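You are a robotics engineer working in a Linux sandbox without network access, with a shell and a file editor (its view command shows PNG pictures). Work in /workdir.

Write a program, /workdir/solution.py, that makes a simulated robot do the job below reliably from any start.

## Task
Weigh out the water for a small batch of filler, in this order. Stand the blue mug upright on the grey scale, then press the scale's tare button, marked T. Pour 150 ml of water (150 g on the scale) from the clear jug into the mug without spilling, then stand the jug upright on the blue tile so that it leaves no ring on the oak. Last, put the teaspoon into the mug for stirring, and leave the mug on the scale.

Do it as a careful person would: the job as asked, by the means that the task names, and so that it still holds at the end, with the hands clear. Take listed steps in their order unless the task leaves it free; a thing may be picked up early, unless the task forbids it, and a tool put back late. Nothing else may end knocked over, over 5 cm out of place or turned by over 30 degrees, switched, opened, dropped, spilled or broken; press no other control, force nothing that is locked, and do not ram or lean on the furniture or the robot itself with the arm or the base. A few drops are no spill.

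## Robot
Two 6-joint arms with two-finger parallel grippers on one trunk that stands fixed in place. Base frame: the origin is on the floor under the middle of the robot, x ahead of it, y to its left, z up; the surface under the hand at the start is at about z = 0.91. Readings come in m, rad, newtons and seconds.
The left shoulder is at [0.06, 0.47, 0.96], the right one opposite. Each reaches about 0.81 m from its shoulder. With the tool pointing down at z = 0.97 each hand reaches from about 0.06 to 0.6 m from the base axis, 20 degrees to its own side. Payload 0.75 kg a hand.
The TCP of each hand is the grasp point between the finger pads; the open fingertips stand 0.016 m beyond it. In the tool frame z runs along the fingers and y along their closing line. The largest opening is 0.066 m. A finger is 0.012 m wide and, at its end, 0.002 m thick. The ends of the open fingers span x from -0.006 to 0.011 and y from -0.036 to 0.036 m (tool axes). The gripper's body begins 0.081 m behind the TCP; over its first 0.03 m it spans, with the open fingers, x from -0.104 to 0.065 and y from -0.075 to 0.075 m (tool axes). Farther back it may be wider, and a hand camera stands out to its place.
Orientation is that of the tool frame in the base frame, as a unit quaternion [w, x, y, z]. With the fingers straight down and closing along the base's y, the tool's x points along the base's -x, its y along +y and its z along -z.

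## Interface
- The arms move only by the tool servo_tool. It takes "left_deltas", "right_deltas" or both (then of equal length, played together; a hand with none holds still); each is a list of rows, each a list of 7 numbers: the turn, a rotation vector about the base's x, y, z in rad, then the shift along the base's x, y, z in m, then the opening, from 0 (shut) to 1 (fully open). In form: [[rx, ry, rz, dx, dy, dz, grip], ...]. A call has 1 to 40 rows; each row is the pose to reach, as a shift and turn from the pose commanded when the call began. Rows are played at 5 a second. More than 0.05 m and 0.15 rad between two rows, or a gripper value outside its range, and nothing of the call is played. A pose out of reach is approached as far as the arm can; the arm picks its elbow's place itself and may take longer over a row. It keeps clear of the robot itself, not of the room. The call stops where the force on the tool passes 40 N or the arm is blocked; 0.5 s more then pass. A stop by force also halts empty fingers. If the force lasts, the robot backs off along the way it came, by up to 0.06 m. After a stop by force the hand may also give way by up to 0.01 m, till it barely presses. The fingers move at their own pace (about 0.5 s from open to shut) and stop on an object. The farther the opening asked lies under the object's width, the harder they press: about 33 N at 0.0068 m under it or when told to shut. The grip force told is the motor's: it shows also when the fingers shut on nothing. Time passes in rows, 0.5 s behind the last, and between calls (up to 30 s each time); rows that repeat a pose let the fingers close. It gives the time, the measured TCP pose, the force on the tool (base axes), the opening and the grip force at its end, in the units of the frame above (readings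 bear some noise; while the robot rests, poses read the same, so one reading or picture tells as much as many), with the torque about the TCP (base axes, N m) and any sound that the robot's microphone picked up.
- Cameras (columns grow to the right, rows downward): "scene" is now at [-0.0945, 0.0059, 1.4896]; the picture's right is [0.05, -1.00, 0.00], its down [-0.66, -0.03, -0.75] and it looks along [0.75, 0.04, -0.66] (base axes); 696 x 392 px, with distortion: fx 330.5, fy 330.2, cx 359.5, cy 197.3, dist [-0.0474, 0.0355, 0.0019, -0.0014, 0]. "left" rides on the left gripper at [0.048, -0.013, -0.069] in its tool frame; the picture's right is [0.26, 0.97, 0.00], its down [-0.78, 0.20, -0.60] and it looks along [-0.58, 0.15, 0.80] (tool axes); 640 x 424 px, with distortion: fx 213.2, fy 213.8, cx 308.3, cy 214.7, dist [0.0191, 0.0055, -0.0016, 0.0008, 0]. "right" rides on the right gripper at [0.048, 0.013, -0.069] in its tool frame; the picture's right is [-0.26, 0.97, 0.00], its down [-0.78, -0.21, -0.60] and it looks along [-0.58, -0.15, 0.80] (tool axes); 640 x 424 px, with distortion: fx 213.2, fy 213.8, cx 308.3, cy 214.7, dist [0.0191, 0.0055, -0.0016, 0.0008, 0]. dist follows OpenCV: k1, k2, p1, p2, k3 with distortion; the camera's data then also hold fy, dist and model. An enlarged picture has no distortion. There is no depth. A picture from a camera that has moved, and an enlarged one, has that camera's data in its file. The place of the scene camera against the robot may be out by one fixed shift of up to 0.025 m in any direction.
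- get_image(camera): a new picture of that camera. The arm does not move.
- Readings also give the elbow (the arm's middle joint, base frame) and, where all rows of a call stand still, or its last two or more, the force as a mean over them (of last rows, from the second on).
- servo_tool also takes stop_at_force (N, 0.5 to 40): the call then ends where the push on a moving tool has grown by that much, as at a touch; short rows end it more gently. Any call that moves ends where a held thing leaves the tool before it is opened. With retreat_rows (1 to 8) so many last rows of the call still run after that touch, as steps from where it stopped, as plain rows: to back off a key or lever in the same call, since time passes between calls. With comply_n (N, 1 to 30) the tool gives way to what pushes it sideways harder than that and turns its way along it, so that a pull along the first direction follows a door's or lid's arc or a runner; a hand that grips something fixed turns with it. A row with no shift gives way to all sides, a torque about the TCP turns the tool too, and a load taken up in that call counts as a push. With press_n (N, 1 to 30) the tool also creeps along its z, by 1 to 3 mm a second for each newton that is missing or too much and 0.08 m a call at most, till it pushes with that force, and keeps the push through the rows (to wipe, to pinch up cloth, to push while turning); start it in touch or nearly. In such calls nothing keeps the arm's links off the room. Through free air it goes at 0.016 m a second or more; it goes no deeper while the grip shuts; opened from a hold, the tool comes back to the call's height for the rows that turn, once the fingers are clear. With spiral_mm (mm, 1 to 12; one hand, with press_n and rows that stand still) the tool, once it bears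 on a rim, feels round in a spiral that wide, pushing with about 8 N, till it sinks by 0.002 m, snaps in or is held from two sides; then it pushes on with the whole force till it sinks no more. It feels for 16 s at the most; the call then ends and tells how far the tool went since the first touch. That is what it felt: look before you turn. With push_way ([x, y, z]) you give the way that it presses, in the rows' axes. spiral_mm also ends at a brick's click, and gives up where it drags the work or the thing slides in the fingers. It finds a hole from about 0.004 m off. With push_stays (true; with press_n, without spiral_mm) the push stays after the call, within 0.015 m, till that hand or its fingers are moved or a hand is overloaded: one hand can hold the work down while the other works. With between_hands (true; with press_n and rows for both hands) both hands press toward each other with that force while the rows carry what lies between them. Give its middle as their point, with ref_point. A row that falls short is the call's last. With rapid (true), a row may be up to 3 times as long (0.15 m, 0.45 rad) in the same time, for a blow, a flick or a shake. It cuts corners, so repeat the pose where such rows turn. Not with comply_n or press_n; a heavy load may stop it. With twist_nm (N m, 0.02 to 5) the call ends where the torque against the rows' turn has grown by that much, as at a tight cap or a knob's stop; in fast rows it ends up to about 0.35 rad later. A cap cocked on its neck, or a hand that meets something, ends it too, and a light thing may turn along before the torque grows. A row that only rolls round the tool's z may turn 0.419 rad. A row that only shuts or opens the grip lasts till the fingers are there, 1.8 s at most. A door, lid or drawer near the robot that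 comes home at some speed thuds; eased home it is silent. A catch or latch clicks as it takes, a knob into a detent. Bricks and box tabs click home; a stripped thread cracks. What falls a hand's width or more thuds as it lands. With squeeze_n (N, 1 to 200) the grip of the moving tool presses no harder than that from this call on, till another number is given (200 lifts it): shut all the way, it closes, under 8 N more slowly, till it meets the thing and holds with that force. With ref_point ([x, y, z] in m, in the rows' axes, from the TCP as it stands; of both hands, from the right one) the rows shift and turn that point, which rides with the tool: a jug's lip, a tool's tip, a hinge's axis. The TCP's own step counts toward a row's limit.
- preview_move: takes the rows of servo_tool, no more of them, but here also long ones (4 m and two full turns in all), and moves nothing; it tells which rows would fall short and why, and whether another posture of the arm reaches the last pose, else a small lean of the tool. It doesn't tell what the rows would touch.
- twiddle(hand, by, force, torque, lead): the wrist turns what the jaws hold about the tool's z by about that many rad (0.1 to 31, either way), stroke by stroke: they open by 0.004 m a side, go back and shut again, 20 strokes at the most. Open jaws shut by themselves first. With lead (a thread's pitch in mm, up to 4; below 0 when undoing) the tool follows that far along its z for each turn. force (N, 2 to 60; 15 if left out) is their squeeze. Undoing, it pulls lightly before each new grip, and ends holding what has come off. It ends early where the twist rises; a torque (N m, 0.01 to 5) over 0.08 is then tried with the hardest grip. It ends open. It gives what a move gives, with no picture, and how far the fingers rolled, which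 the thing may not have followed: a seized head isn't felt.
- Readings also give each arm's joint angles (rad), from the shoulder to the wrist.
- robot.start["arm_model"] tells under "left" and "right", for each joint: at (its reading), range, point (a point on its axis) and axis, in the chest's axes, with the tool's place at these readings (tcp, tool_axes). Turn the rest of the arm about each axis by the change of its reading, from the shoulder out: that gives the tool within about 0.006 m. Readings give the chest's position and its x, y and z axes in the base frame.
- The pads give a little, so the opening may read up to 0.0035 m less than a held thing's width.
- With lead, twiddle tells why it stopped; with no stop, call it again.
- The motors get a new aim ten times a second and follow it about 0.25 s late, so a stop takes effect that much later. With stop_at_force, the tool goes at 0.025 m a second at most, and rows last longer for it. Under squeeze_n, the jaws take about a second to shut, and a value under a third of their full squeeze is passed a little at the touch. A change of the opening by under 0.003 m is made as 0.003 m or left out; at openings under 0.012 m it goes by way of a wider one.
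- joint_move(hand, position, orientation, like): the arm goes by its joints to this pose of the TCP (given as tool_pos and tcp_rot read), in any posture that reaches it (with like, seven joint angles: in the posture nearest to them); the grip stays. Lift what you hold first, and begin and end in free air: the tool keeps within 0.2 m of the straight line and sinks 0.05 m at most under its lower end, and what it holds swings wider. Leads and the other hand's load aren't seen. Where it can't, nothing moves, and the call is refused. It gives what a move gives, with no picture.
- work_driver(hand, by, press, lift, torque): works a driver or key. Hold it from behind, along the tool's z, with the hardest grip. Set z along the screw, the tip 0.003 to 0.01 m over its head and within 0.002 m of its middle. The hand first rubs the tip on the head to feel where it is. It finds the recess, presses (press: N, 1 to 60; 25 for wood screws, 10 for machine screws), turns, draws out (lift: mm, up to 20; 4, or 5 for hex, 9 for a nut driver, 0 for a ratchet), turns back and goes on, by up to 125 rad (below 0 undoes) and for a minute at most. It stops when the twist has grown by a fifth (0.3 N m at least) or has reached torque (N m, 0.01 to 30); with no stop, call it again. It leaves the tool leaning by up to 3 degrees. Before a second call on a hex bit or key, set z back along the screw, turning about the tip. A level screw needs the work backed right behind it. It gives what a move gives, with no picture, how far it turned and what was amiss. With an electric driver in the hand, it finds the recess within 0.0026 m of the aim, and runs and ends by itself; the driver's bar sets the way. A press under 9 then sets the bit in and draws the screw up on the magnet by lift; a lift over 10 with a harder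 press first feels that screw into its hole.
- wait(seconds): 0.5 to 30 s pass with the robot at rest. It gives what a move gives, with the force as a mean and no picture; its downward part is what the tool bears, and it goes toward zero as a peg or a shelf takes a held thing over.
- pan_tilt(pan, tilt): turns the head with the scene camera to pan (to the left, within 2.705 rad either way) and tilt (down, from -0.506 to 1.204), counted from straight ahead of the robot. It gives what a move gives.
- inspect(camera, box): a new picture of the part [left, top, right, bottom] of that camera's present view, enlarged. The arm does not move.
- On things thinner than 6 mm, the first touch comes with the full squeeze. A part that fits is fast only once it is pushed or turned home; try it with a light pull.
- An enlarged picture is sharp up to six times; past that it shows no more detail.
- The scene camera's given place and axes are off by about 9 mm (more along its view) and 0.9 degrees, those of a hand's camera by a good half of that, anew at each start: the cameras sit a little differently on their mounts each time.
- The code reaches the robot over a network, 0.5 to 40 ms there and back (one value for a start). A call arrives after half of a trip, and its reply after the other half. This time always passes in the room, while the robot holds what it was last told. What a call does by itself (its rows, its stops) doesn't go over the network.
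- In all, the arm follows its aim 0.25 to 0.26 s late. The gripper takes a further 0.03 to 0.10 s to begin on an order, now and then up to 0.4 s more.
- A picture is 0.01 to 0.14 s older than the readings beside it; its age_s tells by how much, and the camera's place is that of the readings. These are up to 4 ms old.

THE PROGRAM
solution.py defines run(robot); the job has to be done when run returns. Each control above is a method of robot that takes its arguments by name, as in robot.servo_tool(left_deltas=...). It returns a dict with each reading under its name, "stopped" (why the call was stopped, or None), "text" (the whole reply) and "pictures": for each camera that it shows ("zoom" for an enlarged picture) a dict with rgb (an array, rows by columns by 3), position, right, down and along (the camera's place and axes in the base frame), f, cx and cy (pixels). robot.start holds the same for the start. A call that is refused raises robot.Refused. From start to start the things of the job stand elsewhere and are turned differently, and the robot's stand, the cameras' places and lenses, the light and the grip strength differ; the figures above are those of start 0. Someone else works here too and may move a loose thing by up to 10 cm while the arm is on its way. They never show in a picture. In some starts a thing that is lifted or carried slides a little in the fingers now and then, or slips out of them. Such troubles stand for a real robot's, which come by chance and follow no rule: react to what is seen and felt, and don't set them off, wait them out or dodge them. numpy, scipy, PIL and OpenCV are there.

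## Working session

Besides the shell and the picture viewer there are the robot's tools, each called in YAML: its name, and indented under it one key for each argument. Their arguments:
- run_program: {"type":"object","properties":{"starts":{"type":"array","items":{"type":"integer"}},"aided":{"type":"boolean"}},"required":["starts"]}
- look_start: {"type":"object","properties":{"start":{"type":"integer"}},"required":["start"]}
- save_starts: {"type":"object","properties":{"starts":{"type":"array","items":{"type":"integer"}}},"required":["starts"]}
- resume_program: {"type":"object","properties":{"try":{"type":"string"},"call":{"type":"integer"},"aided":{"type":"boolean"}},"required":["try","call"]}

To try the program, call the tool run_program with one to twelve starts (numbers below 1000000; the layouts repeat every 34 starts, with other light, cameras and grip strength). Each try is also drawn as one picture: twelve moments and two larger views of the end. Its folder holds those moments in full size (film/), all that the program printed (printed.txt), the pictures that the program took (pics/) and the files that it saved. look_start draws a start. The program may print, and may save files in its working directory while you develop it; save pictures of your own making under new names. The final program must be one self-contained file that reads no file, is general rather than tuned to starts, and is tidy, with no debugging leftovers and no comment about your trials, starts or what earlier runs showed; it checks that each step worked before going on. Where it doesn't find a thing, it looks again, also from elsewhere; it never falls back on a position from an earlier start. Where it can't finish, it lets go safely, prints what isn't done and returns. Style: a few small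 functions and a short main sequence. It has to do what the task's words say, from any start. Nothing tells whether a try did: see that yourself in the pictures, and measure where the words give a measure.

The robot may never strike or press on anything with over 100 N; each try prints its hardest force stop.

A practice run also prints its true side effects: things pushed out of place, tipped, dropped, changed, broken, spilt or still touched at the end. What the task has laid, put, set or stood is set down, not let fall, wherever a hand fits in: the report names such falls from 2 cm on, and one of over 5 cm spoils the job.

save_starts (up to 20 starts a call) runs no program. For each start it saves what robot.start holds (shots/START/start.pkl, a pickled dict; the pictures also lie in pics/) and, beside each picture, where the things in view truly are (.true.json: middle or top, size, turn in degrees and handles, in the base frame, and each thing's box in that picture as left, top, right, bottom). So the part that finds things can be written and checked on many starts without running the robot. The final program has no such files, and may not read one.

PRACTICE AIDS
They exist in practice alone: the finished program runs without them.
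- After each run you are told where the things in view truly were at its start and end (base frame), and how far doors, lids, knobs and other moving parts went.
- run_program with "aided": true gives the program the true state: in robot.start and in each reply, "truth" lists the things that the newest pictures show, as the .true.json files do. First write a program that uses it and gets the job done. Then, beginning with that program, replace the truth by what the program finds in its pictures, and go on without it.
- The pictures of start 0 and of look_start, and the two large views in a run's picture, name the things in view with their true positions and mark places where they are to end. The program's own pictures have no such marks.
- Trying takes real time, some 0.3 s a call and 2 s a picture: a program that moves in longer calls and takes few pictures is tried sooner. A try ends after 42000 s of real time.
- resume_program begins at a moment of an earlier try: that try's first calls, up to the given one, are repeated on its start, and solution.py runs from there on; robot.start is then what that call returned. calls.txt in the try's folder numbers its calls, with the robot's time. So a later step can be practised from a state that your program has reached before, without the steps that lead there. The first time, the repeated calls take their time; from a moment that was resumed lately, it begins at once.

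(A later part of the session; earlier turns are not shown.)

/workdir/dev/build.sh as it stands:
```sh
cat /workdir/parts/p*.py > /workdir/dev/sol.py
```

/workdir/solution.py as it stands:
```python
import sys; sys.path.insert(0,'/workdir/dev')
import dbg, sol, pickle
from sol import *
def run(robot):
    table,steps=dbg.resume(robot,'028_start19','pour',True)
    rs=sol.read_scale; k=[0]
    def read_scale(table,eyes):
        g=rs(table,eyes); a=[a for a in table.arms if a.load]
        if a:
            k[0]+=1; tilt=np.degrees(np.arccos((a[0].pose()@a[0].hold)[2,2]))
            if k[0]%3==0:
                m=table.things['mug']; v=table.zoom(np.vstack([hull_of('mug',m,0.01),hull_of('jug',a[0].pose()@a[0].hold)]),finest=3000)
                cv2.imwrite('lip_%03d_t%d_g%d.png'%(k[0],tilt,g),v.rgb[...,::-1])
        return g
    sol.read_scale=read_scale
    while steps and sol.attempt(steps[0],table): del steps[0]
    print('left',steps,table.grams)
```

```bash
cd /workdir; cat parts/p7.py; cat dev/test_full.py
```

```text
# ------------------------------------------------------------------------------------- handling

def look_round(arm):
    """Bring a free hand to two views of the table and yield at each."""
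    side = np.sign(SHOULDER[arm.side][1])
    ahead = outward(arm, arm.table.things.get('scale', flat(0.55, 0, 0)))
    arm.opening = WIDEST
    for swing in (0.0, 0.5 * side):
        arm.travel(tool(put(flat(*SHOULDER[arm.side][:2], ahead - swing / 2), [0.42, 0, 0.225]), ahead + swing, 1.15), 0.02)
        yield arm.look()


def find(table, name):
    """Bring a thing's place up to date: near the last one, else anywhere, else with the hands' cameras."""
    if name in table.things and table.update(name) or table.search(name, table):
        return
    for arm in table.arms:
        if not arm.load:
            found = any(table.search(name, arm) for _ in look_round(arm))
            arm.park()
            if found:
                return
    raise Trouble(f'the {name} was not found')


def confirm(arm, name):
    """With the hand close to a thing, make sure that it is still where the map has it."""
    pose = arm.table.things[name]
    views = [arm.table.zoom(hull_of(name, pose, 0.045), name), arm.look()]
    shares = [(view, share) for view in views for share in [match(view, name, pose)] if share is not None]
    faint = shares and np.mean([share for _, share in shares + shares[:1]]) < 0.3
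    if faint or any(share < 0.55 and strayed(view, name, pose, share) for view, share in shares[:1]):
        raise Trouble(f'the {name} is no longer where it was')
    return views


def take(arm, name, grasp, opening):
    """Close in on a thing, grip it and lift it."""
    things, pose = arm.table.things, arm.table.things[name] @ grasp
    arm.opening = opening
    arm.travel(hover(pose))
    views = confirm(arm, name)
    if name in HANDLE:
        turned = spin(views, name, things[name], 0.09)
        if abs(gap(things[name], turned)[5]) > 0.25:
            things[name] = turned
            raise Trouble(f'the handle of the {name} points elsewhere')
    arm.follow([backed(pose, 0.035)], 0.01)
    confirm(arm, name)
    if name == 'spoon':
        arm.descend(pose)
        arm.relax()
        arm.grip(opening)
    else:
        arm.follow([pose], 0.01)
    confirm(arm, name)
    arm.grip(0)
    if not 0.001 < arm.width() < 0.018:
        arm.grip(opening)
        raise Trouble(f'the {arm.side} hand has missed the {name}')
    arm.home = things.pop(name)
    arm.load, arm.hold = name, inv(grasp) if name == 'spoon' else inv(arm.pose()) @ arm.home
    arm.hoist()
    if name in RADIUS and (arm.pose() @ arm.hold)[2, 2] < np.cos(0.4):
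        raise Slid(f'the {name} hangs askew in the {arm.side} hand')


def release(arm, opening):
    arm.load = None
    arm.relax()
    arm.grip(opening)
    arm.follow([backed(arm.pose(), 0.075)], 0.01, 0.03)


def set_down(arm, place, support=None, within=None):
    """Stand the load at a place and let go; given a distance within, set it again where it is farther off."""
    table, name = arm.table, arm.load
    arm.travel(shift(z=0.02) @ place @ inv(arm.hold))
    if support:
        confirm(arm, support)
    if arm.track() > 0.012:
        arm.travel(shift(z=0.02) @ place @ inv(arm.hold))
    for again in (True, True, False):
        arm.descend(place @ inv(arm.hold))
        if not (again and within) or abs((arm.pose() @ arm.hold)[2, 3] - place[2, 3]) > 0.008:
            break
        view = table.zoom(hull_of(name, place, 0.04))
        seen, share = refine(view, name, place, [0.006, 0.006, 0, 0, 0, 0.05], [7, 4, 3, 2, 2])
        if share < 0.4 or size((seen - place)[:2, 3]) < within:
            break
        arm.hold = inv(arm.pose()) @ seen
        arm.relax()
        arm.follow([shift(z=0.016) @ arm.pose()], 0.008, 0.006)
    table.things[name] = place
    release(arm, 0.036)


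def turn_handle(table, name):
    """Lift a vessel by its rim and set it down again with its handle toward the nearer arm."""
    arm = min(table.arms, key=lambda arm: size(table.things[name][:3, 3] - SHOULDER[arm.side]))
    places = handy_places(arm, name)
    change = gap(table.things[name], places[0][0])
    if size(change[:3]) < 0.02 and size(change[3:]) < 0.3:
        return

    def turnings(arm, hold):
        return islice((entry for entry in placings(arm, name, hold, places, 'table') if entry[0] > 0.002), 6)

    plan = top(grips([arm], name, ['rim', 'far rim'], [turnings]))[2]
    if plan:
        take(arm, name, *plan[1:])
        set_down(arm, best(turnings(arm, arm.hold), f'turn the {name}'))
        arm.park()
        find(table, name)


def fetch(table, name, kinds, uses):
    """Get a thing into a hand, held in one of these ways so that it can be put to these uses. Gives the arm."""
    for arm in table.arms:
        if arm.load == name:
            return arm
    find(table, name)
    options = list(grips(table.arms, name, kinds, uses))
    if name in HANDLE and top(options)[0] < 0.01:
        turn_handle(table, name)
        options = grips(table.arms, name, kinds, uses)
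    arm, grasp, opening = best(options, f'take the {name}')
    take(arm, name, grasp, opening)
    return arm


def post_lookout(arm, pose):
    arm.opening = WIDEST
    arm.travel(pose, 0.02)
    arm.look()


def read_scale(table, eyes):
    """The grams on the display, read by the first eye that can; that eye is put first."""
    scale = table.things['scale']
    for eye in list(eyes) * 2:
        share, grams = read_display(eye.zoom(display_corners(scale, 0.012), finest=2500), scale)
        if share > 0.78:
            eyes.sort(key=lambda other: other is not eye)
            return grams
    table.blind = True
    raise Trouble("the scale can't be read")


def weigh(table):
    """Read the scale while both hands are free and parked, by a hand's camera if the head can't."""
    with suppress(Trouble):
        return read_scale(table, [table])
    arm = max(table.arms, key=lambda arm: sum(top(lookouts(arm, arm.other().balls()))[:2]))
    post_lookout(arm, best(lookouts(arm, arm.other().balls()), 'see the display'))
    grams = read_scale(table, [arm])
    arm.park()
    return grams


def trickle(arm, pose_at, tilt, eyes):
    """Tilt the jug on until the scale is about to show the target, then stop the flow. Gives the steepest tilt."""
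    table, rate = arm.table, 0.0
    try:
        while table.grams + rate < TARGET - 0.5:
            lack = TARGET - table.grams - 2.2 * rate
            tilt += np.radians(np.clip(lack / 22, 0.15, 1.4) if lack > 0 else 0)
            if tilt > 1.6:
                raise Trouble('the jug has run dry')
            before = arm.reply['time']
            arm.play([arm.joints_for(pose_at(tilt))])
            if table.grams == 0:
                arm.settle(0.005)
            grams = read_scale(table, eyes)
            rate, table.grams = max(grams - table.grams, 0) / (arm.reply['time'] - before), grams
    finally:
        if arm.load:
            arm.play([arm.joints_for(pose_at(tilt - back)) for back in (0.11, 0.2)])
    return tilt


# ---------------------------------------------------------------------------------------- steps

def survey(table):
    """find the things"""
    for arm in table.arms:
        arm.park()
    table.face()
    for name in ('scale', 'mug', 'jug', 'tile'):
        find(table, name)
        if name in ('scale', 'tile') and table.views:
            table.level()
    table.search('cup', table)
    table.search('spoon', table)
    for arm in table.arms:
        list(look_round(arm))
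        arm.park()


def stand_mug(table):
    """stand the mug on the scale"""
    find(table, 'scale')
    if not stands_on(table, 'mug'):
        arm = fetch(table, 'mug', ['rim', 'handle'], [scale_places])
        set_down(arm, best(scale_places(arm, arm.hold), 'reach the scale'), 'scale')
        arm.park()
    if not stands_on(table, 'mug'):
        raise Trouble('the mug is not on the scale')


def stands_on(table, name):
    find(table, name)
    return lies_on(BASE[name], table.things[BASE[name]], table.things[name][:3, 3], 0.029)


def tare(table):
    """tare the scale"""
    stand_mug(table)
    for push in (2.5, 5, 9):
        arm, pose = best(presses(table.arms, table.things), 'press the tare button')
        arm.opening = 0
        arm.travel(backed(pose, 0.05))
        confirm(arm, 'scale')
        arm.follow([shift(z=0.014) @ pose])
        confirm(arm, 'scale')
        arm.descend(pose, push)
        arm.follow([shift(z=0.02) @ pose, backed(pose, 0.07)], within=0.03)
        arm.park()
        if weigh(table) == 0:
            return
    raise Trouble('the scale does not show zero')


def pour(table):
    """pour the water"""
    find(table, 'mug')
    arm = fetch(table, 'jug', ['handle'], [pours, tile_places])
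    find(table, 'mug')
    way, lip, lookout = best(watched_pours(arm), 'pour')
    eyes, steepest = [table, arm], 0.6

    def pose_at(tilt):
        return pouring(arm, way, lip, tilt) @ inv(arm.hold)

    if lookout is not None:
        post_lookout(arm.other(), lookout)
        eyes.insert(0, arm.other())
    arm.travel(pose_at(0))
    confirm(arm, 'mug')
    arm.check_hold()
    try:
        arm.follow([pose_at(tilt) for tilt in (0.2, 0.4, 0.55)], 0.012)
        for _ in range(4):
            table.grams, table.wet = read_scale(table, eyes), True
            if table.grams >= TARGET - 2:
                break
            arm.check_hold()
            arm.follow([pose_at(max(steepest - 0.1, 0.6))], 0.012, 0.003)
            steepest = trickle(arm, pose_at, max(steepest - 0.06, 0.6), eyes)
            table.robot.wait(seconds=1.5)
    finally:
        if arm.load:
            tilt = np.arccos(min((arm.pose() @ arm.hold)[2, 2], 1))
            arm.follow([pose_at(tilt * k) for k in (0.8, 0.6, 0.4, 0.2, 0)], within=0.01)
    if lookout is not None:
        arm.other().park()
    if table.grams < TARGET - 5:
        raise Trouble(f'the mug holds only {table.grams} g')


def stand_jug(table):
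    """stand the jug on the tile"""
    find(table, 'tile')
    if 'jug' not in table.things or not stands_on(table, 'jug'):
        arm = fetch(table, 'jug', ['handle'], [tile_places])
        set_down(arm, best(tile_places(arm, arm.hold), 'reach the tile'), 'tile', 0.0025)
        arm.park()
    if not stands_on(table, 'jug'):
        raise Trouble('the jug is not on the tile')


def add_spoon(table):
    """put the teaspoon into the mug"""
    if holds_spoon(table):
        return
    arm = fetch(table, 'spoon', ['stem'], [dips])
    for _ in range(3):
        pose = best(dips(arm, arm.hold), 'reach into the mug')
        arm.travel(shift(z=0.11) @ pose)
        confirm(arm, 'mug')
        if arm.track() < 0.005:
            break
    try:
        for height in (0.11, 0.085, 0.06, 0.03, 0):
            arm.follow([shift(z=height) @ pose], 0.008, 0.004)
    except Trouble:
        arm.follow([shift(z=0.11) @ pose], 0.01, 0.02)
        raise
    release(arm, 0.024)
    arm.park()
    if not holds_spoon(table):
        raise Trouble('the spoon is not in the mug')


def holds_spoon(table):
    """True if the scale bears the spoon and its handle sticks out of the mug."""
    find(table, 'mug')
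    mug = table.things['mug']
    seen = sticks_out(table.zoom(hull_of('mug', mug, 0.05), 'mug'), mug)
    return weigh(table) > table.grams + 6 and seen > 0.25


def put_back(arm):
    """Stand the load where it came from; a wet jug goes on the tile."""
    arm.track()
    arm.hoist()
    if arm.load == 'jug' and arm.table.wet:
        set_down(arm, best(tile_places(arm, arm.hold), 'reach the tile'), 'tile', 0.0025)
    else:
        set_down(arm, arm.home)


def recover(table, trouble):
    """Put back what is held, but for a wet jug that sits firmly, clear the hands away and map the table anew."""
    for arm in table.arms:
        if arm.load and (isinstance(trouble, Slid) or not (arm.load == 'jug' and table.wet)):
            put_back(arm)
        elif not arm.load and arm.pose()[2, 3] < TABLE + 0.2:
            release(arm, max(arm.opening, 0.03))
        if not arm.load:
            arm.park()
    for name in list(table.things):
        if not table.update(name):
            table.search(name, table)


def let_go(arm):
    """Put down what is still held, in its place if there is a way and else right below, and clear the hand away."""
    for _ in range(3):
        with suppress(Exception):
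            if arm.load:
                put_back(arm)
    with suppress(Exception):
        if arm.load:
            arm.descend(shift(z=-arm.headroom()) @ arm.pose())
    with suppress(Exception):
        if arm.pose()[2, 3] < TABLE + 0.2 and not (arm.load and arm.headroom() > 0.02):
            release(arm, 0.036)
        arm.park()


def attempt(step, table):
    """Try a step a few times; True once it is done."""
    last = None
    for _ in range(8):
        try:
            if last:
                recover(table, last)
            step(table)
            return True
        except Exception as trouble:
            print(f'Trying to {step.__doc__}: {trouble}.')
            last = trouble
    return False


def run(robot):
    table = Table(robot)
    for side in ('left', 'right'):
        Arm(robot, side, table)
    steps = [survey, stand_mug, tare, pour, stand_jug, add_spoon]
    while steps and attempt(steps[0], table):
        del steps[0]
    if steps:
        for arm in table.arms:
            let_go(arm)
        print('Not done:', '; '.join(step.__doc__ for step in steps))
    else:
        print(f'Done, with {table.grams} g of water in the mug.')
import sys; sys.path.insert(0,'/workdir/dev')
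import dbg, sol
def run(robot): sol.run(dbg.instrument(robot,'truth' in robot.start))
```

```bash
cd /workdir; cat dev/dbg.py; ls runs | tail -30; ls dev
```

```text
import sys; sys.path.insert(0,'/workdir/dev')
import sol, numpy as np, cv2, pickle, time
T0=time.time()
from sol import *
np.set_printoptions(precision=1,suppress=True,linewidth=200)
N={'mug':'mug','scale':'batch scale','jug':'gauging jug','tile':'navy wall tile','spoon':'teaspoon'}
def tpose(t):
    c=np.array(t['centre']); yaw=np.radians(t['yaw']); off={'mug':0.019,'gauging jug':0.023}.get(t['name'],0)
    return flat(c[0]-off*np.cos(yaw),c[1]-off*np.sin(yaw),yaw,t['foot_top_z'][0])
def truths(robot): return {t['name']:t for t in robot.get_image(camera='scene').get('truth',[])}
def align(things,tr):
    ns=[n for n in('mug','scale','jug','tile') if N[n] in tr]
    A=np.array([things[n][:2,3] for n in ns]); B=np.array([tpose(tr[N[n]])[:2,3] for n in ns])
    a,b=A-A.mean(0),B-B.mean(0); th=np.arctan2((a[:,0]*b[:,1]-a[:,1]*b[:,0]).sum(),(a*b).sum())
    return shift(*B.mean(0))@rot('z',th)@shift(*-A.mean(0))
MID=dict(mug=[.019,0,.0475],jug=[.023,0,.06],spoon=[0,0,.007],scale=[0,0,.009],tile=[0,0,.004])
def compare(robot,A,name,P,tag=''):
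    t=truths(robot).get(N[name])
    if t: P=A@P; print('   #',tag,name,'belief-truth',1000*(put(P,MID[name])-t['centre']),'yaw %.0f/%.0f tilt %.1f/%.0f'%(np.degrees(heading(P[:,0])),t['yaw'],np.degrees(np.arccos(min(1,P[2,2]))),t['tilt']))

class Spy:
    """logs all calls into log.txt"""
    def __init__(s,robot,n=0):
        s.r,s.start,s.Refused,s.n,s.f=robot,robot.start,robot.Refused,n,open('log.txt','w',buffering=1)
    def note(s,*a): print('  ',*a,file=s.f)
    table=None
    def __getattr__(s,m):
        def call(**k):
            r=getattr(s.r,m)(**k); s.n+=1; line='%d %s'%(s.n,m)
            if 'time' in r: s.t=r['time']; line+=' t%.1f'%r['time']
            if 'camera' in k: line+=' '+k['camera']
            for side in('left','right'):
                if side+'_deltas' in k:
                    line+=' %s n%d p%s F%s w%.1f'%(side[0],len(k[side+'_deltas']),1000*np.array(r[side+'_tool_pos']),np.array(r[side+'_force']),1000*r[side+'_grip_width'])
            if m=='servo_tool' and 'truth' in r and getattr(s,'table',None):
                for a in s.table.arms:
                    t={t['name']:t for t in r['truth']}.get(N.get(a.load))
                    if t and a.side+'_deltas' in k:
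                        P=shift(*r[a.side+'_tool_pos']); P[:3,:3]=Rotation.from_quat(np.roll(r[a.side+'_tcp_rot'],-1)).as_matrix()
                        line+=' H%s t%d f%d'%(np.round(1000*put(inv(P),t['centre'])).astype(int),t['tilt'],1000*t['foot_top_z'][0])
            if r.get('stopped'): line+=' STOP '+str(r['stopped'])+' '+str([(k,v) for k,v in r.items() if 'sound' in k or 'grip_force' in k])
            for l in r.get('text','').split('\n'):
                if 'sound' in l or 'heard' in l: line+=' | '+l
            print(line,file=s.f); return r
        return call
def checkpoint(tag,table,extra=None):
    r=table.robot; objs=[table]+table.arms
    for o in objs: o.robot=None
    views,table.views=table.views,{k:None for k in table.views}; table.tried=None
    pickle.dump((table,extra,r.n),open('ck_%s.pkl'%tag,'wb')); table.views=views
    for o in objs: o.robot=r
    r.note('CHECKPOINT',tag,r.n)
def restore(path,robot):
    table,extra,n=pickle.load(open(path,'rb')); robot=Spy(robot,n)
    for o in [table]+table.arms: o.robot=robot
    return robot,table,extra
def overlay(view,items,fn,scale=1):
    im=cv2.resize(view.rgb,None,fx=scale,fy=scale)[...,::-1].copy()
    for (name,pose),c in zip(items,[(0,255,0),(0,0,255),(255,0,255),(0,255,255)]*3):
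        e=edges_of(name,pose,view.camera); e=e[e[:,2]<5]
        for p in view.project(e[:,:3]): cv2.circle(im,(int((p[0]+.5)*scale),int((p[1]+.5)*scale)),1,c,-1)
    m=cv2.resize(view.mask,im.shape[1::-1],interpolation=0)>0; im[m]=im[m]*0.6+np.array([0,40,0])
    cv2.imwrite(fn,im)

def instrument(robot,aided=False):
    """wrap sol's functions with notes; returns the Spy"""
    spy=robot if isinstance(robot,Spy) else Spy(robot); S={}
    def wrap(obj,name,show=None,before=False):
        f=getattr(obj,name)
        def g(*a,**k):
            if before: spy.note('>>',name,*[x for x in a if isinstance(x,str)])
            r=f(*a,**k)
            if show: spy.note('--',name,show(r,*a))
            return r
        g.__doc__=f.__doc__; setattr(obj,name,g)
    def xy(P): return '(%.0f %.0f %.0f y%.0f t%.0f)'%(*(1000*P[:3,3]),np.degrees(heading(P[:,0])),np.degrees(np.arccos(min(1,P[2,2]))))
    wrap(sol,'match',lambda r,v,n,p:'%s %s'%(n,r and round(r,2)))
    wrap(sol,'read_display',lambda r,*a:'%.2f %d'%r)
    wrap(sol,'register',lambda r,v,t,p,c:'%s n%d %s'%(list(t) if len(t)==1 else '',r[2],1000*gap(shift(*p),r[0]@shift(*p))))
    wrap(sol,'locate',lambda r,v,n,*a:'%s %s %.2f'%(n,xy(r[0]),r[1]))
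    wrap(Table,'search',lambda r,t,n,e:'%s %s'%(n,r and xy(t.things[n])))
    wrap(Table,'update',lambda r,t,n:'%s %s %s'%(n,r,xy(t.things[n])))
    def tr(r,a):
        P=a.pose()@a.hold; o='%.0f '%(1000*r)+xy(P)
        if aided and 'A' in S:
            t=truths(spy).get(N[a.load]); P=S['A']@P
            if t: o+=' ERR %s yaw %.0f tilt %.0f'%(1000*(put(P,MID[a.load])-t['centre']),t['yaw'],t['tilt'])
        return o
    wrap(Arm,'track',tr); wrap(Arm,'descend',lambda r,a,p,*_:1000*gap(p,a.pose()))
    for n in('take','set_down','release','put_back','recover','turn_handle','trickle','weigh','post_lookout'): wrap(sol,n,None,True)
    sp=sol.spin
    def spin(views,name,pose,*a):
        r=sp(views,name,pose,*a)
        if len(views)>1: pickle.dump((views,name,pose),open('spin_%d.pkl'%spy.n,'wb')); spy.note('-- spin',name,xy(pose),xy(r))
        return r
    sol.spin=spin
    so=sol.sticks_out
    def sticks_out(view,mug):
        r=so(view,mug); pickle.dump((view,mug),open('stick_%d.pkl'%spy.n,'wb')); spy.note('-- sticks_out %.2f'%r); return r
    sol.sticks_out=sticks_out
    at=sol.attempt
    def attempt(step,table):
        spy.note('== STEP',step.__doc__,'wall %.0f cpu %.0f'%(time.time()-T0,time.process_time()))
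        if aided and 'A' not in S and len(table.things)>3: S['A']=align(table.things,truths(spy))
        spy.table=table; checkpoint(step.__name__,table); return at(step,table)
    sol.attempt=attempt
    return spy
def resume(robot,run,tag,aided=False):
    spy,table,_=restore('/workdir/runs/%s/ck_%s.pkl'%(run,tag),robot); instrument(spy,aided)
    steps=[survey,stand_mug,tare,pour,stand_jug,add_spoon]; steps=steps[[s.__name__ for s in steps].index(tag):]
    return table,steps
def picture(path):
    import json
    d=json.load(open(path.replace('.png','.json'))); d=d.get('camera',d) if isinstance(d.get('camera'),dict) else d
    d['rgb']=cv2.imread(path)[...,::-1].copy()
    for k in('position','right','down','along','dist'):
        if k in d: d[k]=np.array(d[k])
    return d

def adopt(table,robot):
    for a in table.arms:
        a.reply=robot.start; a.sent=a.reading(); a.relax(); a.opening=a.width(); a.load=None
024_start2
024_start3
024_start4
024_start5
024_start6
024_start7
024_start8
025_start0
026_start0
027_start1
027_start10
027_start11
027_start12
027_start13
027_start4
027_start8
027_start9
028_start1
028_start14
028_start15
028_start16
028_start17
028_start18
028_start19
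028_start34
029_start34
030_start34
031_start34
032_start34
033_start19
Z3.pkl
__pycache__
build.sh
corr.pkl
dbg.py
ed.py
fake.py
hand.py
kin.py
lay.py
looks.pkl
m1.png
m2.png
maps.pkl
models.py
montage.py
sol.py
spoons.pkl
t1.py
t10.py
t11.py
t12.py
t13.py
t14.py
t15.py
t16.py
t17.py
t18.py
t19.py
t2.py
t20.py
t21.py
t22.py
t23.py
t24.py
t25.py
t26.py
t27.py
t28.py
t29.py
t3.py
t30.py
t31.py
t32.py
t33.py
t34.py
t35.py
t36.py
t37.py
t38.py
t4.py
t40.py
t41.py
t42.py
t43.py
t5.py
t6.py
t7.py
t8.py
t9.py
test_full.py
test_pour.py
vis.py
which
```

```bash
cd /workdir; sh dev/build.sh; cp dev/test_full.py solution.py
```

```text
(no output)
```

run_program:
  starts: [35,36,37,38,39,40,41,42]
  aided: true

```text
start 35: the program ran to its end; ended at 368 s after 402 calls; force stops 0; side effects: none; picture: runs/034_start35/film.png
truly, at the start (base frame, m): mug middle [0.743, -0.348, 0.957], turned -58.0 degrees; batch scale middle [0.65, -0.108, 0.919], turned -82.0 degrees; batch scale tare button middle [0.573, -0.175, 0.929], slid to -0.0 (shut 0.0, open 0.002); gauging jug middle [0.474, 0.128, 0.97], turned 154.0 degrees; navy wall tile middle [0.739, 0.156, 0.914], turned -83.0 degrees; teaspoon middle [0.442, -0.229, 0.917], turned -125.0 degrees
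truly, at the end (base frame, m): mug middle [0.597, -0.075, 0.975], turned -172.0 degrees; batch scale middle [0.65, -0.108, 0.919], turned -82.0 degrees; batch scale tare button middle [0.573, -0.175, 0.929], slid to -0.0 (shut 0.0, open 0.002); gauging jug middle [0.721, 0.16, 0.978], turned 142.0 degrees; navy wall tile middle [0.739, 0.156, 0.914], turned -83.0 degrees; teaspoon middle [0.629, -0.06, 0.998], turned -137.0 degrees
truly, parts that move: batch scale tare button slides from 0 (shut) to 2 (open) mm: -0 at the start, -0 to 2 on the way, -0 at the end
Done, with 149 g of water in the mug.

start 36: the program ran to its end; ended at 374 s after 404 calls; force stops 0; side effects: none; picture: runs/034_start36/film.png
truly, at the start (base frame, m): mug middle [0.417, -0.119, 0.957], turned 1.0 degrees; batch scale middle [0.541, 0.096, 0.919], turned -172.0 degrees; batch scale tare button middle [0.474, 0.173, 0.929], slid to -0.0 (shut 0.0, open 0.002); gauging jug middle [0.413, 0.383, 0.97], turned 120.0 degrees; navy wall tile middle [0.629, 0.314, 0.914], turned -140.0 degrees; teaspoon middle [0.284, 0.074, 0.917], turned -68.0 degrees
truly, at the end (base frame, m): mug middle [0.535, 0.069, 0.975], turned -127.0 degrees; batch scale middle [0.541, 0.096, 0.919], turned -172.0 degrees; batch scale tare button middle [0.474, 0.173, 0.929], slid to -0.0 (shut 0.0, open 0.002); gauging jug middle [0.611, 0.314, 0.978], turned 164.0 degrees; navy wall tile middle [0.629, 0.314, 0.914], turned -140.0 degrees; teaspoon middle [0.568, 0.074, 1.0], turned 154.0 degrees
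truly, parts that move: batch scale tare button slides from 0 (shut) to 2 (open) mm: -0 at the start, -0 to 2 on the way, -0 at the end
Done, with 149 g of water in the mug.

start 37: the program ran to its end; ended at 433 s after 471 calls; force stops 0; side effects: none; picture: runs/034_start37/film.png
truly, at the start (base frame, m): mug middle [0.486, -0.212, 0.957], turned -142.0 degrees; batch scale middle [0.58, 0.006, 0.919], turned -90.0 degrees; batch scale tare button middle [0.494, -0.049, 0.929], slid to -0.0 (shut 0.0, open 0.002); gauging jug middle [0.425, 0.194, 0.97], turned -123.0 degrees; navy wall tile middle [0.682, 0.252, 0.914], turned -96.0 degrees; teaspoon middle [0.344, -0.086, 0.917], turned -54.0 degrees
truly, at the end (base frame, m): mug middle [0.589, -0.009, 0.975], turned -118.0 degrees; batch scale middle [0.58, 0.006, 0.919], turned -90.0 degrees; batch scale tare button middle [0.494, -0.049, 0.929], slid to -0.0 (shut 0.0, open 0.002); gauging jug middle [0.663, 0.265, 0.978], turned 135.0 degrees; navy wall tile middle [0.682, 0.252, 0.914], turned -96.0 degrees; teaspoon middle [0.591, 0.027, 0.997], turned -69.0 degrees
truly, parts that move: batch scale tare button slides from 0 (shut) to 2 (open) mm: -0 at the start, -0 to 2 on the way, -0 at the end
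Trying to put the teaspoon into the mug: the spoon is no longer where it was.
Trying to put the teaspoon into the mug: the left hand has missed the spoon.
Done, with 149 g of water in the mug.

start 38: the program ran to its end; ended at 344 s after 383 calls; force stops 0; side effects: spilled 6 ml or g; something was spilt; picture: runs/034_start38/film.png
truly, at the start (base frame, m): mug middle [0.605, -0.237, 0.957], turned 90.0 degrees; batch scale middle [0.647, -0.011, 0.919], turned -6.0 degrees; gauging jug middle [0.513, 0.315, 0.97], turned 152.0 degrees; navy wall tile middle [0.719, 0.349, 0.914], turned -38.0 degrees; teaspoon middle [0.448, 0.069, 0.917], turned -69.0 degrees
truly, at the end (base frame, m): mug middle [0.596, -0.011, 0.975], turned -139.0 degrees; batch scale middle [0.647, -0.011, 0.919], turned -6.0 degrees; batch scale tare button middle [0.692, -0.103, 0.929], slid to -0.0 (shut 0.0, open 0.002); gauging jug middle [0.699, 0.354, 0.978], turned 169.0 degrees; navy wall tile middle [0.719, 0.349, 0.914], turned -38.0 degrees; teaspoon middle [0.61, 0.002, 1.005], turned -55.0 degrees
truly, parts that move: batch scale tare button slides from 0 (shut) to 2 (open) mm: -0 at the start, -0 to 2 on the way, -0 at the end
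Done, with 150 g of water in the mug.

start 39: the program ran to its end; ended at 364 s after 386 calls; force stops 0; side effects: none; picture: runs/034_start39/film.png
truly, at the start (base frame, m): mug middle [0.39, -0.19, 0.957], turned -171.0 degrees; batch scale middle [0.58, 0.011, 0.919], turned -90.0 degrees; batch scale tare button middle [0.494, -0.044, 0.929], slid to -0.0 (shut 0.0, open 0.002); gauging jug middle [0.534, 0.182, 0.97], turned -129.0 degrees; navy wall tile middle [0.66, 0.335, 0.914], turned -172.0 degrees; teaspoon middle [0.364, -0.053, 0.917], turned 51.0 degrees
truly, at the end (base frame, m): mug middle [0.582, -0.001, 0.975], turned -133.0 degrees; batch scale middle [0.58, 0.011, 0.919], turned -90.0 degrees; batch scale tare button middle [0.494, -0.044, 0.929], slid to -0.0 (shut 0.0, open 0.002); gauging jug middle [0.639, 0.34, 0.978], turned 165.0 degrees; navy wall tile middle [0.66, 0.335, 0.914], turned -172.0 degrees; teaspoon middle [0.614, 0.029, 1.001], turned -124.0 degrees
truly, parts that move: batch scale tare button slides from 0 (shut) to 2 (open) mm: -0 at the start, -0 to 2 on the way, -0 at the end
Done, with 150 g of water in the mug.

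start 40: the program ran to its end; ended at 395 s after 417 calls; force stops 0; side effects: none; picture: runs/034_start40/film.png
truly, at the start (base frame, m): mug middle [0.309, -0.169, 0.957], turned 173.0 degrees; batch scale middle [0.455, 0.1, 0.919], turned -90.0 degrees; batch scale tare button middle [0.369, 0.045, 0.929], slid to -0.0 (shut 0.0, open 0.002); gauging jug middle [0.3, 0.328, 0.97], turned -46.0 degrees; navy wall tile middle [0.543, 0.265, 0.914], turned -170.0 degrees; teaspoon middle [0.3, 0.103, 0.917], turned 76.0 degrees
truly, at the end (base frame, m): mug middle [0.465, 0.085, 0.975], turned -102.0 degrees; batch scale middle [0.455, 0.1, 0.919], turned -90.0 degrees; batch scale tare button middle [0.369, 0.045, 0.929], slid to -0.0 (shut 0.0, open 0.002); gauging jug middle [0.522, 0.278, 0.978], turned 145.0 degrees; navy wall tile middle [0.543, 0.265, 0.914], turned -170.0 degrees; teaspoon middle [0.487, 0.093, 0.999], turned 152.0 degrees
truly, parts that move: batch scale tare button slides from 0 (shut) to 2 (open) mm: -0 at the start, -0 to 2 on the way, -0 at the end
Done, with 151 g of water in the mug.

start 41: the program ran to its end; ended at 384 s after 450 calls; force stops 0; side effects: none; picture: runs/034_start41/film.png
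truly, at the start (base frame, m): mug middle [0.484, -0.277, 0.957], turned -44.0 degrees; batch scale middle [0.537, -0.001, 0.919], turned -89.0 degrees; batch scale tare button middle [0.452, -0.058, 0.929], slid to -0.0 (shut 0.0, open 0.002); gauging jug middle [0.372, 0.188, 0.97], turned 155.0 degrees; navy wall tile middle [0.603, 0.272, 0.914], turned 38.0 degrees; teaspoon middle [0.335, 0.042, 0.917], turned 97.0 degrees
truly, at the end (base frame, m): mug middle [0.55, -0.053, 0.975], turned -43.0 degrees; batch scale middle [0.537, -0.001, 0.919], turned -89.0 degrees; batch scale tare button middle [0.452, -0.058, 0.929], slid to -0.0 (shut 0.0, open 0.002); gauging jug middle [0.587, 0.276, 0.978], turned 160.0 degrees; navy wall tile middle [0.603, 0.272, 0.914], turned 38.0 degrees; teaspoon middle [0.553, -0.02, 1.002], turned -125.0 degrees
truly, parts that move: batch scale tare button slides from 0 (shut) to 2 (open) mm: -0 at the start, -0 to 2 on the way, -0 at the end
Trying to stand the jug on the tile: the jug is not on the tile.
Done, with 150 g of water in the mug.

start 42: the program ran to its end; ended at 431 s after 480 calls; force stops 0; side effects: none; picture: runs/034_start42/film.png
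truly, at the start (base frame, m): mug middle [0.496, -0.168, 0.957], turned 86.0 degrees; batch scale middle [0.63, 0.006, 0.919], turned -90.0 degrees; batch scale tare button middle [0.544, -0.049, 0.929], slid to -0.0 (shut 0.0, open 0.002); gauging jug middle [0.462, 0.188, 0.97], turned 52.0 degrees; navy wall tile middle [0.673, 0.277, 0.914], turned -18.0 degrees; teaspoon middle [0.39, -0.03, 0.917], turned 78.0 degrees
truly, at the end (base frame, m): mug middle [0.631, -0.003, 0.975], turned -133.0 degrees; batch scale middle [0.63, 0.006, 0.919], turned -90.0 degrees; batch scale tare button middle [0.544, -0.049, 0.929], slid to -0.0 (shut 0.0, open 0.002); gauging jug middle [0.657, 0.288, 0.978], turned 141.0 degrees; navy wall tile middle [0.673, 0.277, 0.914], turned -18.0 degrees
truly, parts that move: batch scale tare button slides from 0 (shut) to 2 (open) mm: -0 at the start, -0 to 2 on the way, -0 at the end
Trying to put the teaspoon into the mug: the spoon is no longer where it was.
Done, with 149 g of water in the mug.
```

```bash
cd /workdir; for s in 35 36 37 38 39 40 41 42; do echo == $s; grep -E "sticks_out|== STEP" runs/034_start$s/log.txt; done
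```

```text
== 35
   == STEP find the things wall 1 cpu 1
   == STEP stand the mug on the scale wall 59 cpu 6
   == STEP tare the scale wall 227 cpu 19
   == STEP pour the water wall 273 cpu 21
   == STEP stand the jug on the tile wall 2507 cpu 36
   == STEP put the teaspoon into the mug wall 2597 cpu 38
   -- sticks_out 0.27
   -- sticks_out 0.62
== 36
   == STEP find the things wall 1 cpu 1
   == STEP stand the mug on the scale wall 62 cpu 6
   == STEP tare the scale wall 229 cpu 21
   == STEP pour the water wall 271 cpu 23
   == STEP stand the jug on the tile wall 2532 cpu 37
   == STEP put the teaspoon into the mug wall 2604 cpu 39
   -- sticks_out 0.27
   -- sticks_out 0.56
== 37
   == STEP find the things wall 0 cpu 1
   == STEP stand the mug on the scale wall 57 cpu 6
   == STEP tare the scale wall 140 cpu 16
   == STEP pour the water wall 183 cpu 18
   == STEP stand the jug on the tile wall 2557 cpu 38
   == STEP put the teaspoon into the mug wall 2616 cpu 41
   -- sticks_out 0.26
   -- sticks_out 0.26
   -- sticks_out 0.25
   -- sticks_out 0.37
== 38
   == STEP find the things wall 0 cpu 1
   == STEP stand the mug on the scale wall 57 cpu 6
   == STEP tare the scale wall 215 cpu 19
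   == STEP pour the water wall 253 cpu 20
   == STEP stand the jug on the tile wall 2275 cpu 33
   == STEP put the teaspoon into the mug wall 2341 cpu 35
   -- sticks_out 0.31
   -- sticks_out 0.31
== 39
   == STEP find the things wall 0 cpu 1
   == STEP stand the mug on the scale wall 57 cpu 6
   == STEP tare the scale wall 142 cpu 13
   == STEP pour the water wall 183 cpu 16
   == STEP stand the jug on the tile wall 2407 cpu 34
   == STEP put the teaspoon into the mug wall 2476 cpu 36
   -- sticks_out 0.37
   -- sticks_out 0.60
== 40
   == STEP find the things wall 0 cpu 1
   == STEP stand the mug on the scale wall 60 cpu 5
   == STEP tare the scale wall 227 cpu 21
   == STEP pour the water wall 277 cpu 24
   == STEP stand the jug on the tile wall 2417 cpu 44
   == STEP put the teaspoon into the mug wall 2462 cpu 46
   -- sticks_out 0.41
   -- sticks_out 0.51
== 41
   == STEP find the things wall 0 cpu 1
   == STEP stand the mug on the scale wall 64 cpu 6
   == STEP tare the scale wall 140 cpu 14
   == STEP pour the water wall 185 cpu 16
   == STEP stand the jug on the tile wall 2547 cpu 30
   == STEP put the teaspoon into the mug wall 2716 cpu 39
   -- sticks_out 0.32
   -- sticks_out 0.61
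== 42
   == STEP find the things wall 0 cpu 1
   == STEP stand the mug on the scale wall 53 cpu 5
   == STEP tare the scale wall 215 cpu 20
   == STEP pour the water wall 258 cpu 23
   == STEP stand the jug on the tile wall 2658 cpu 41
   == STEP put the teaspoon into the mug wall 2698 cpu 43
   -- sticks_out 0.27
   -- sticks_out 0.26
   -- sticks_out 0.27
```

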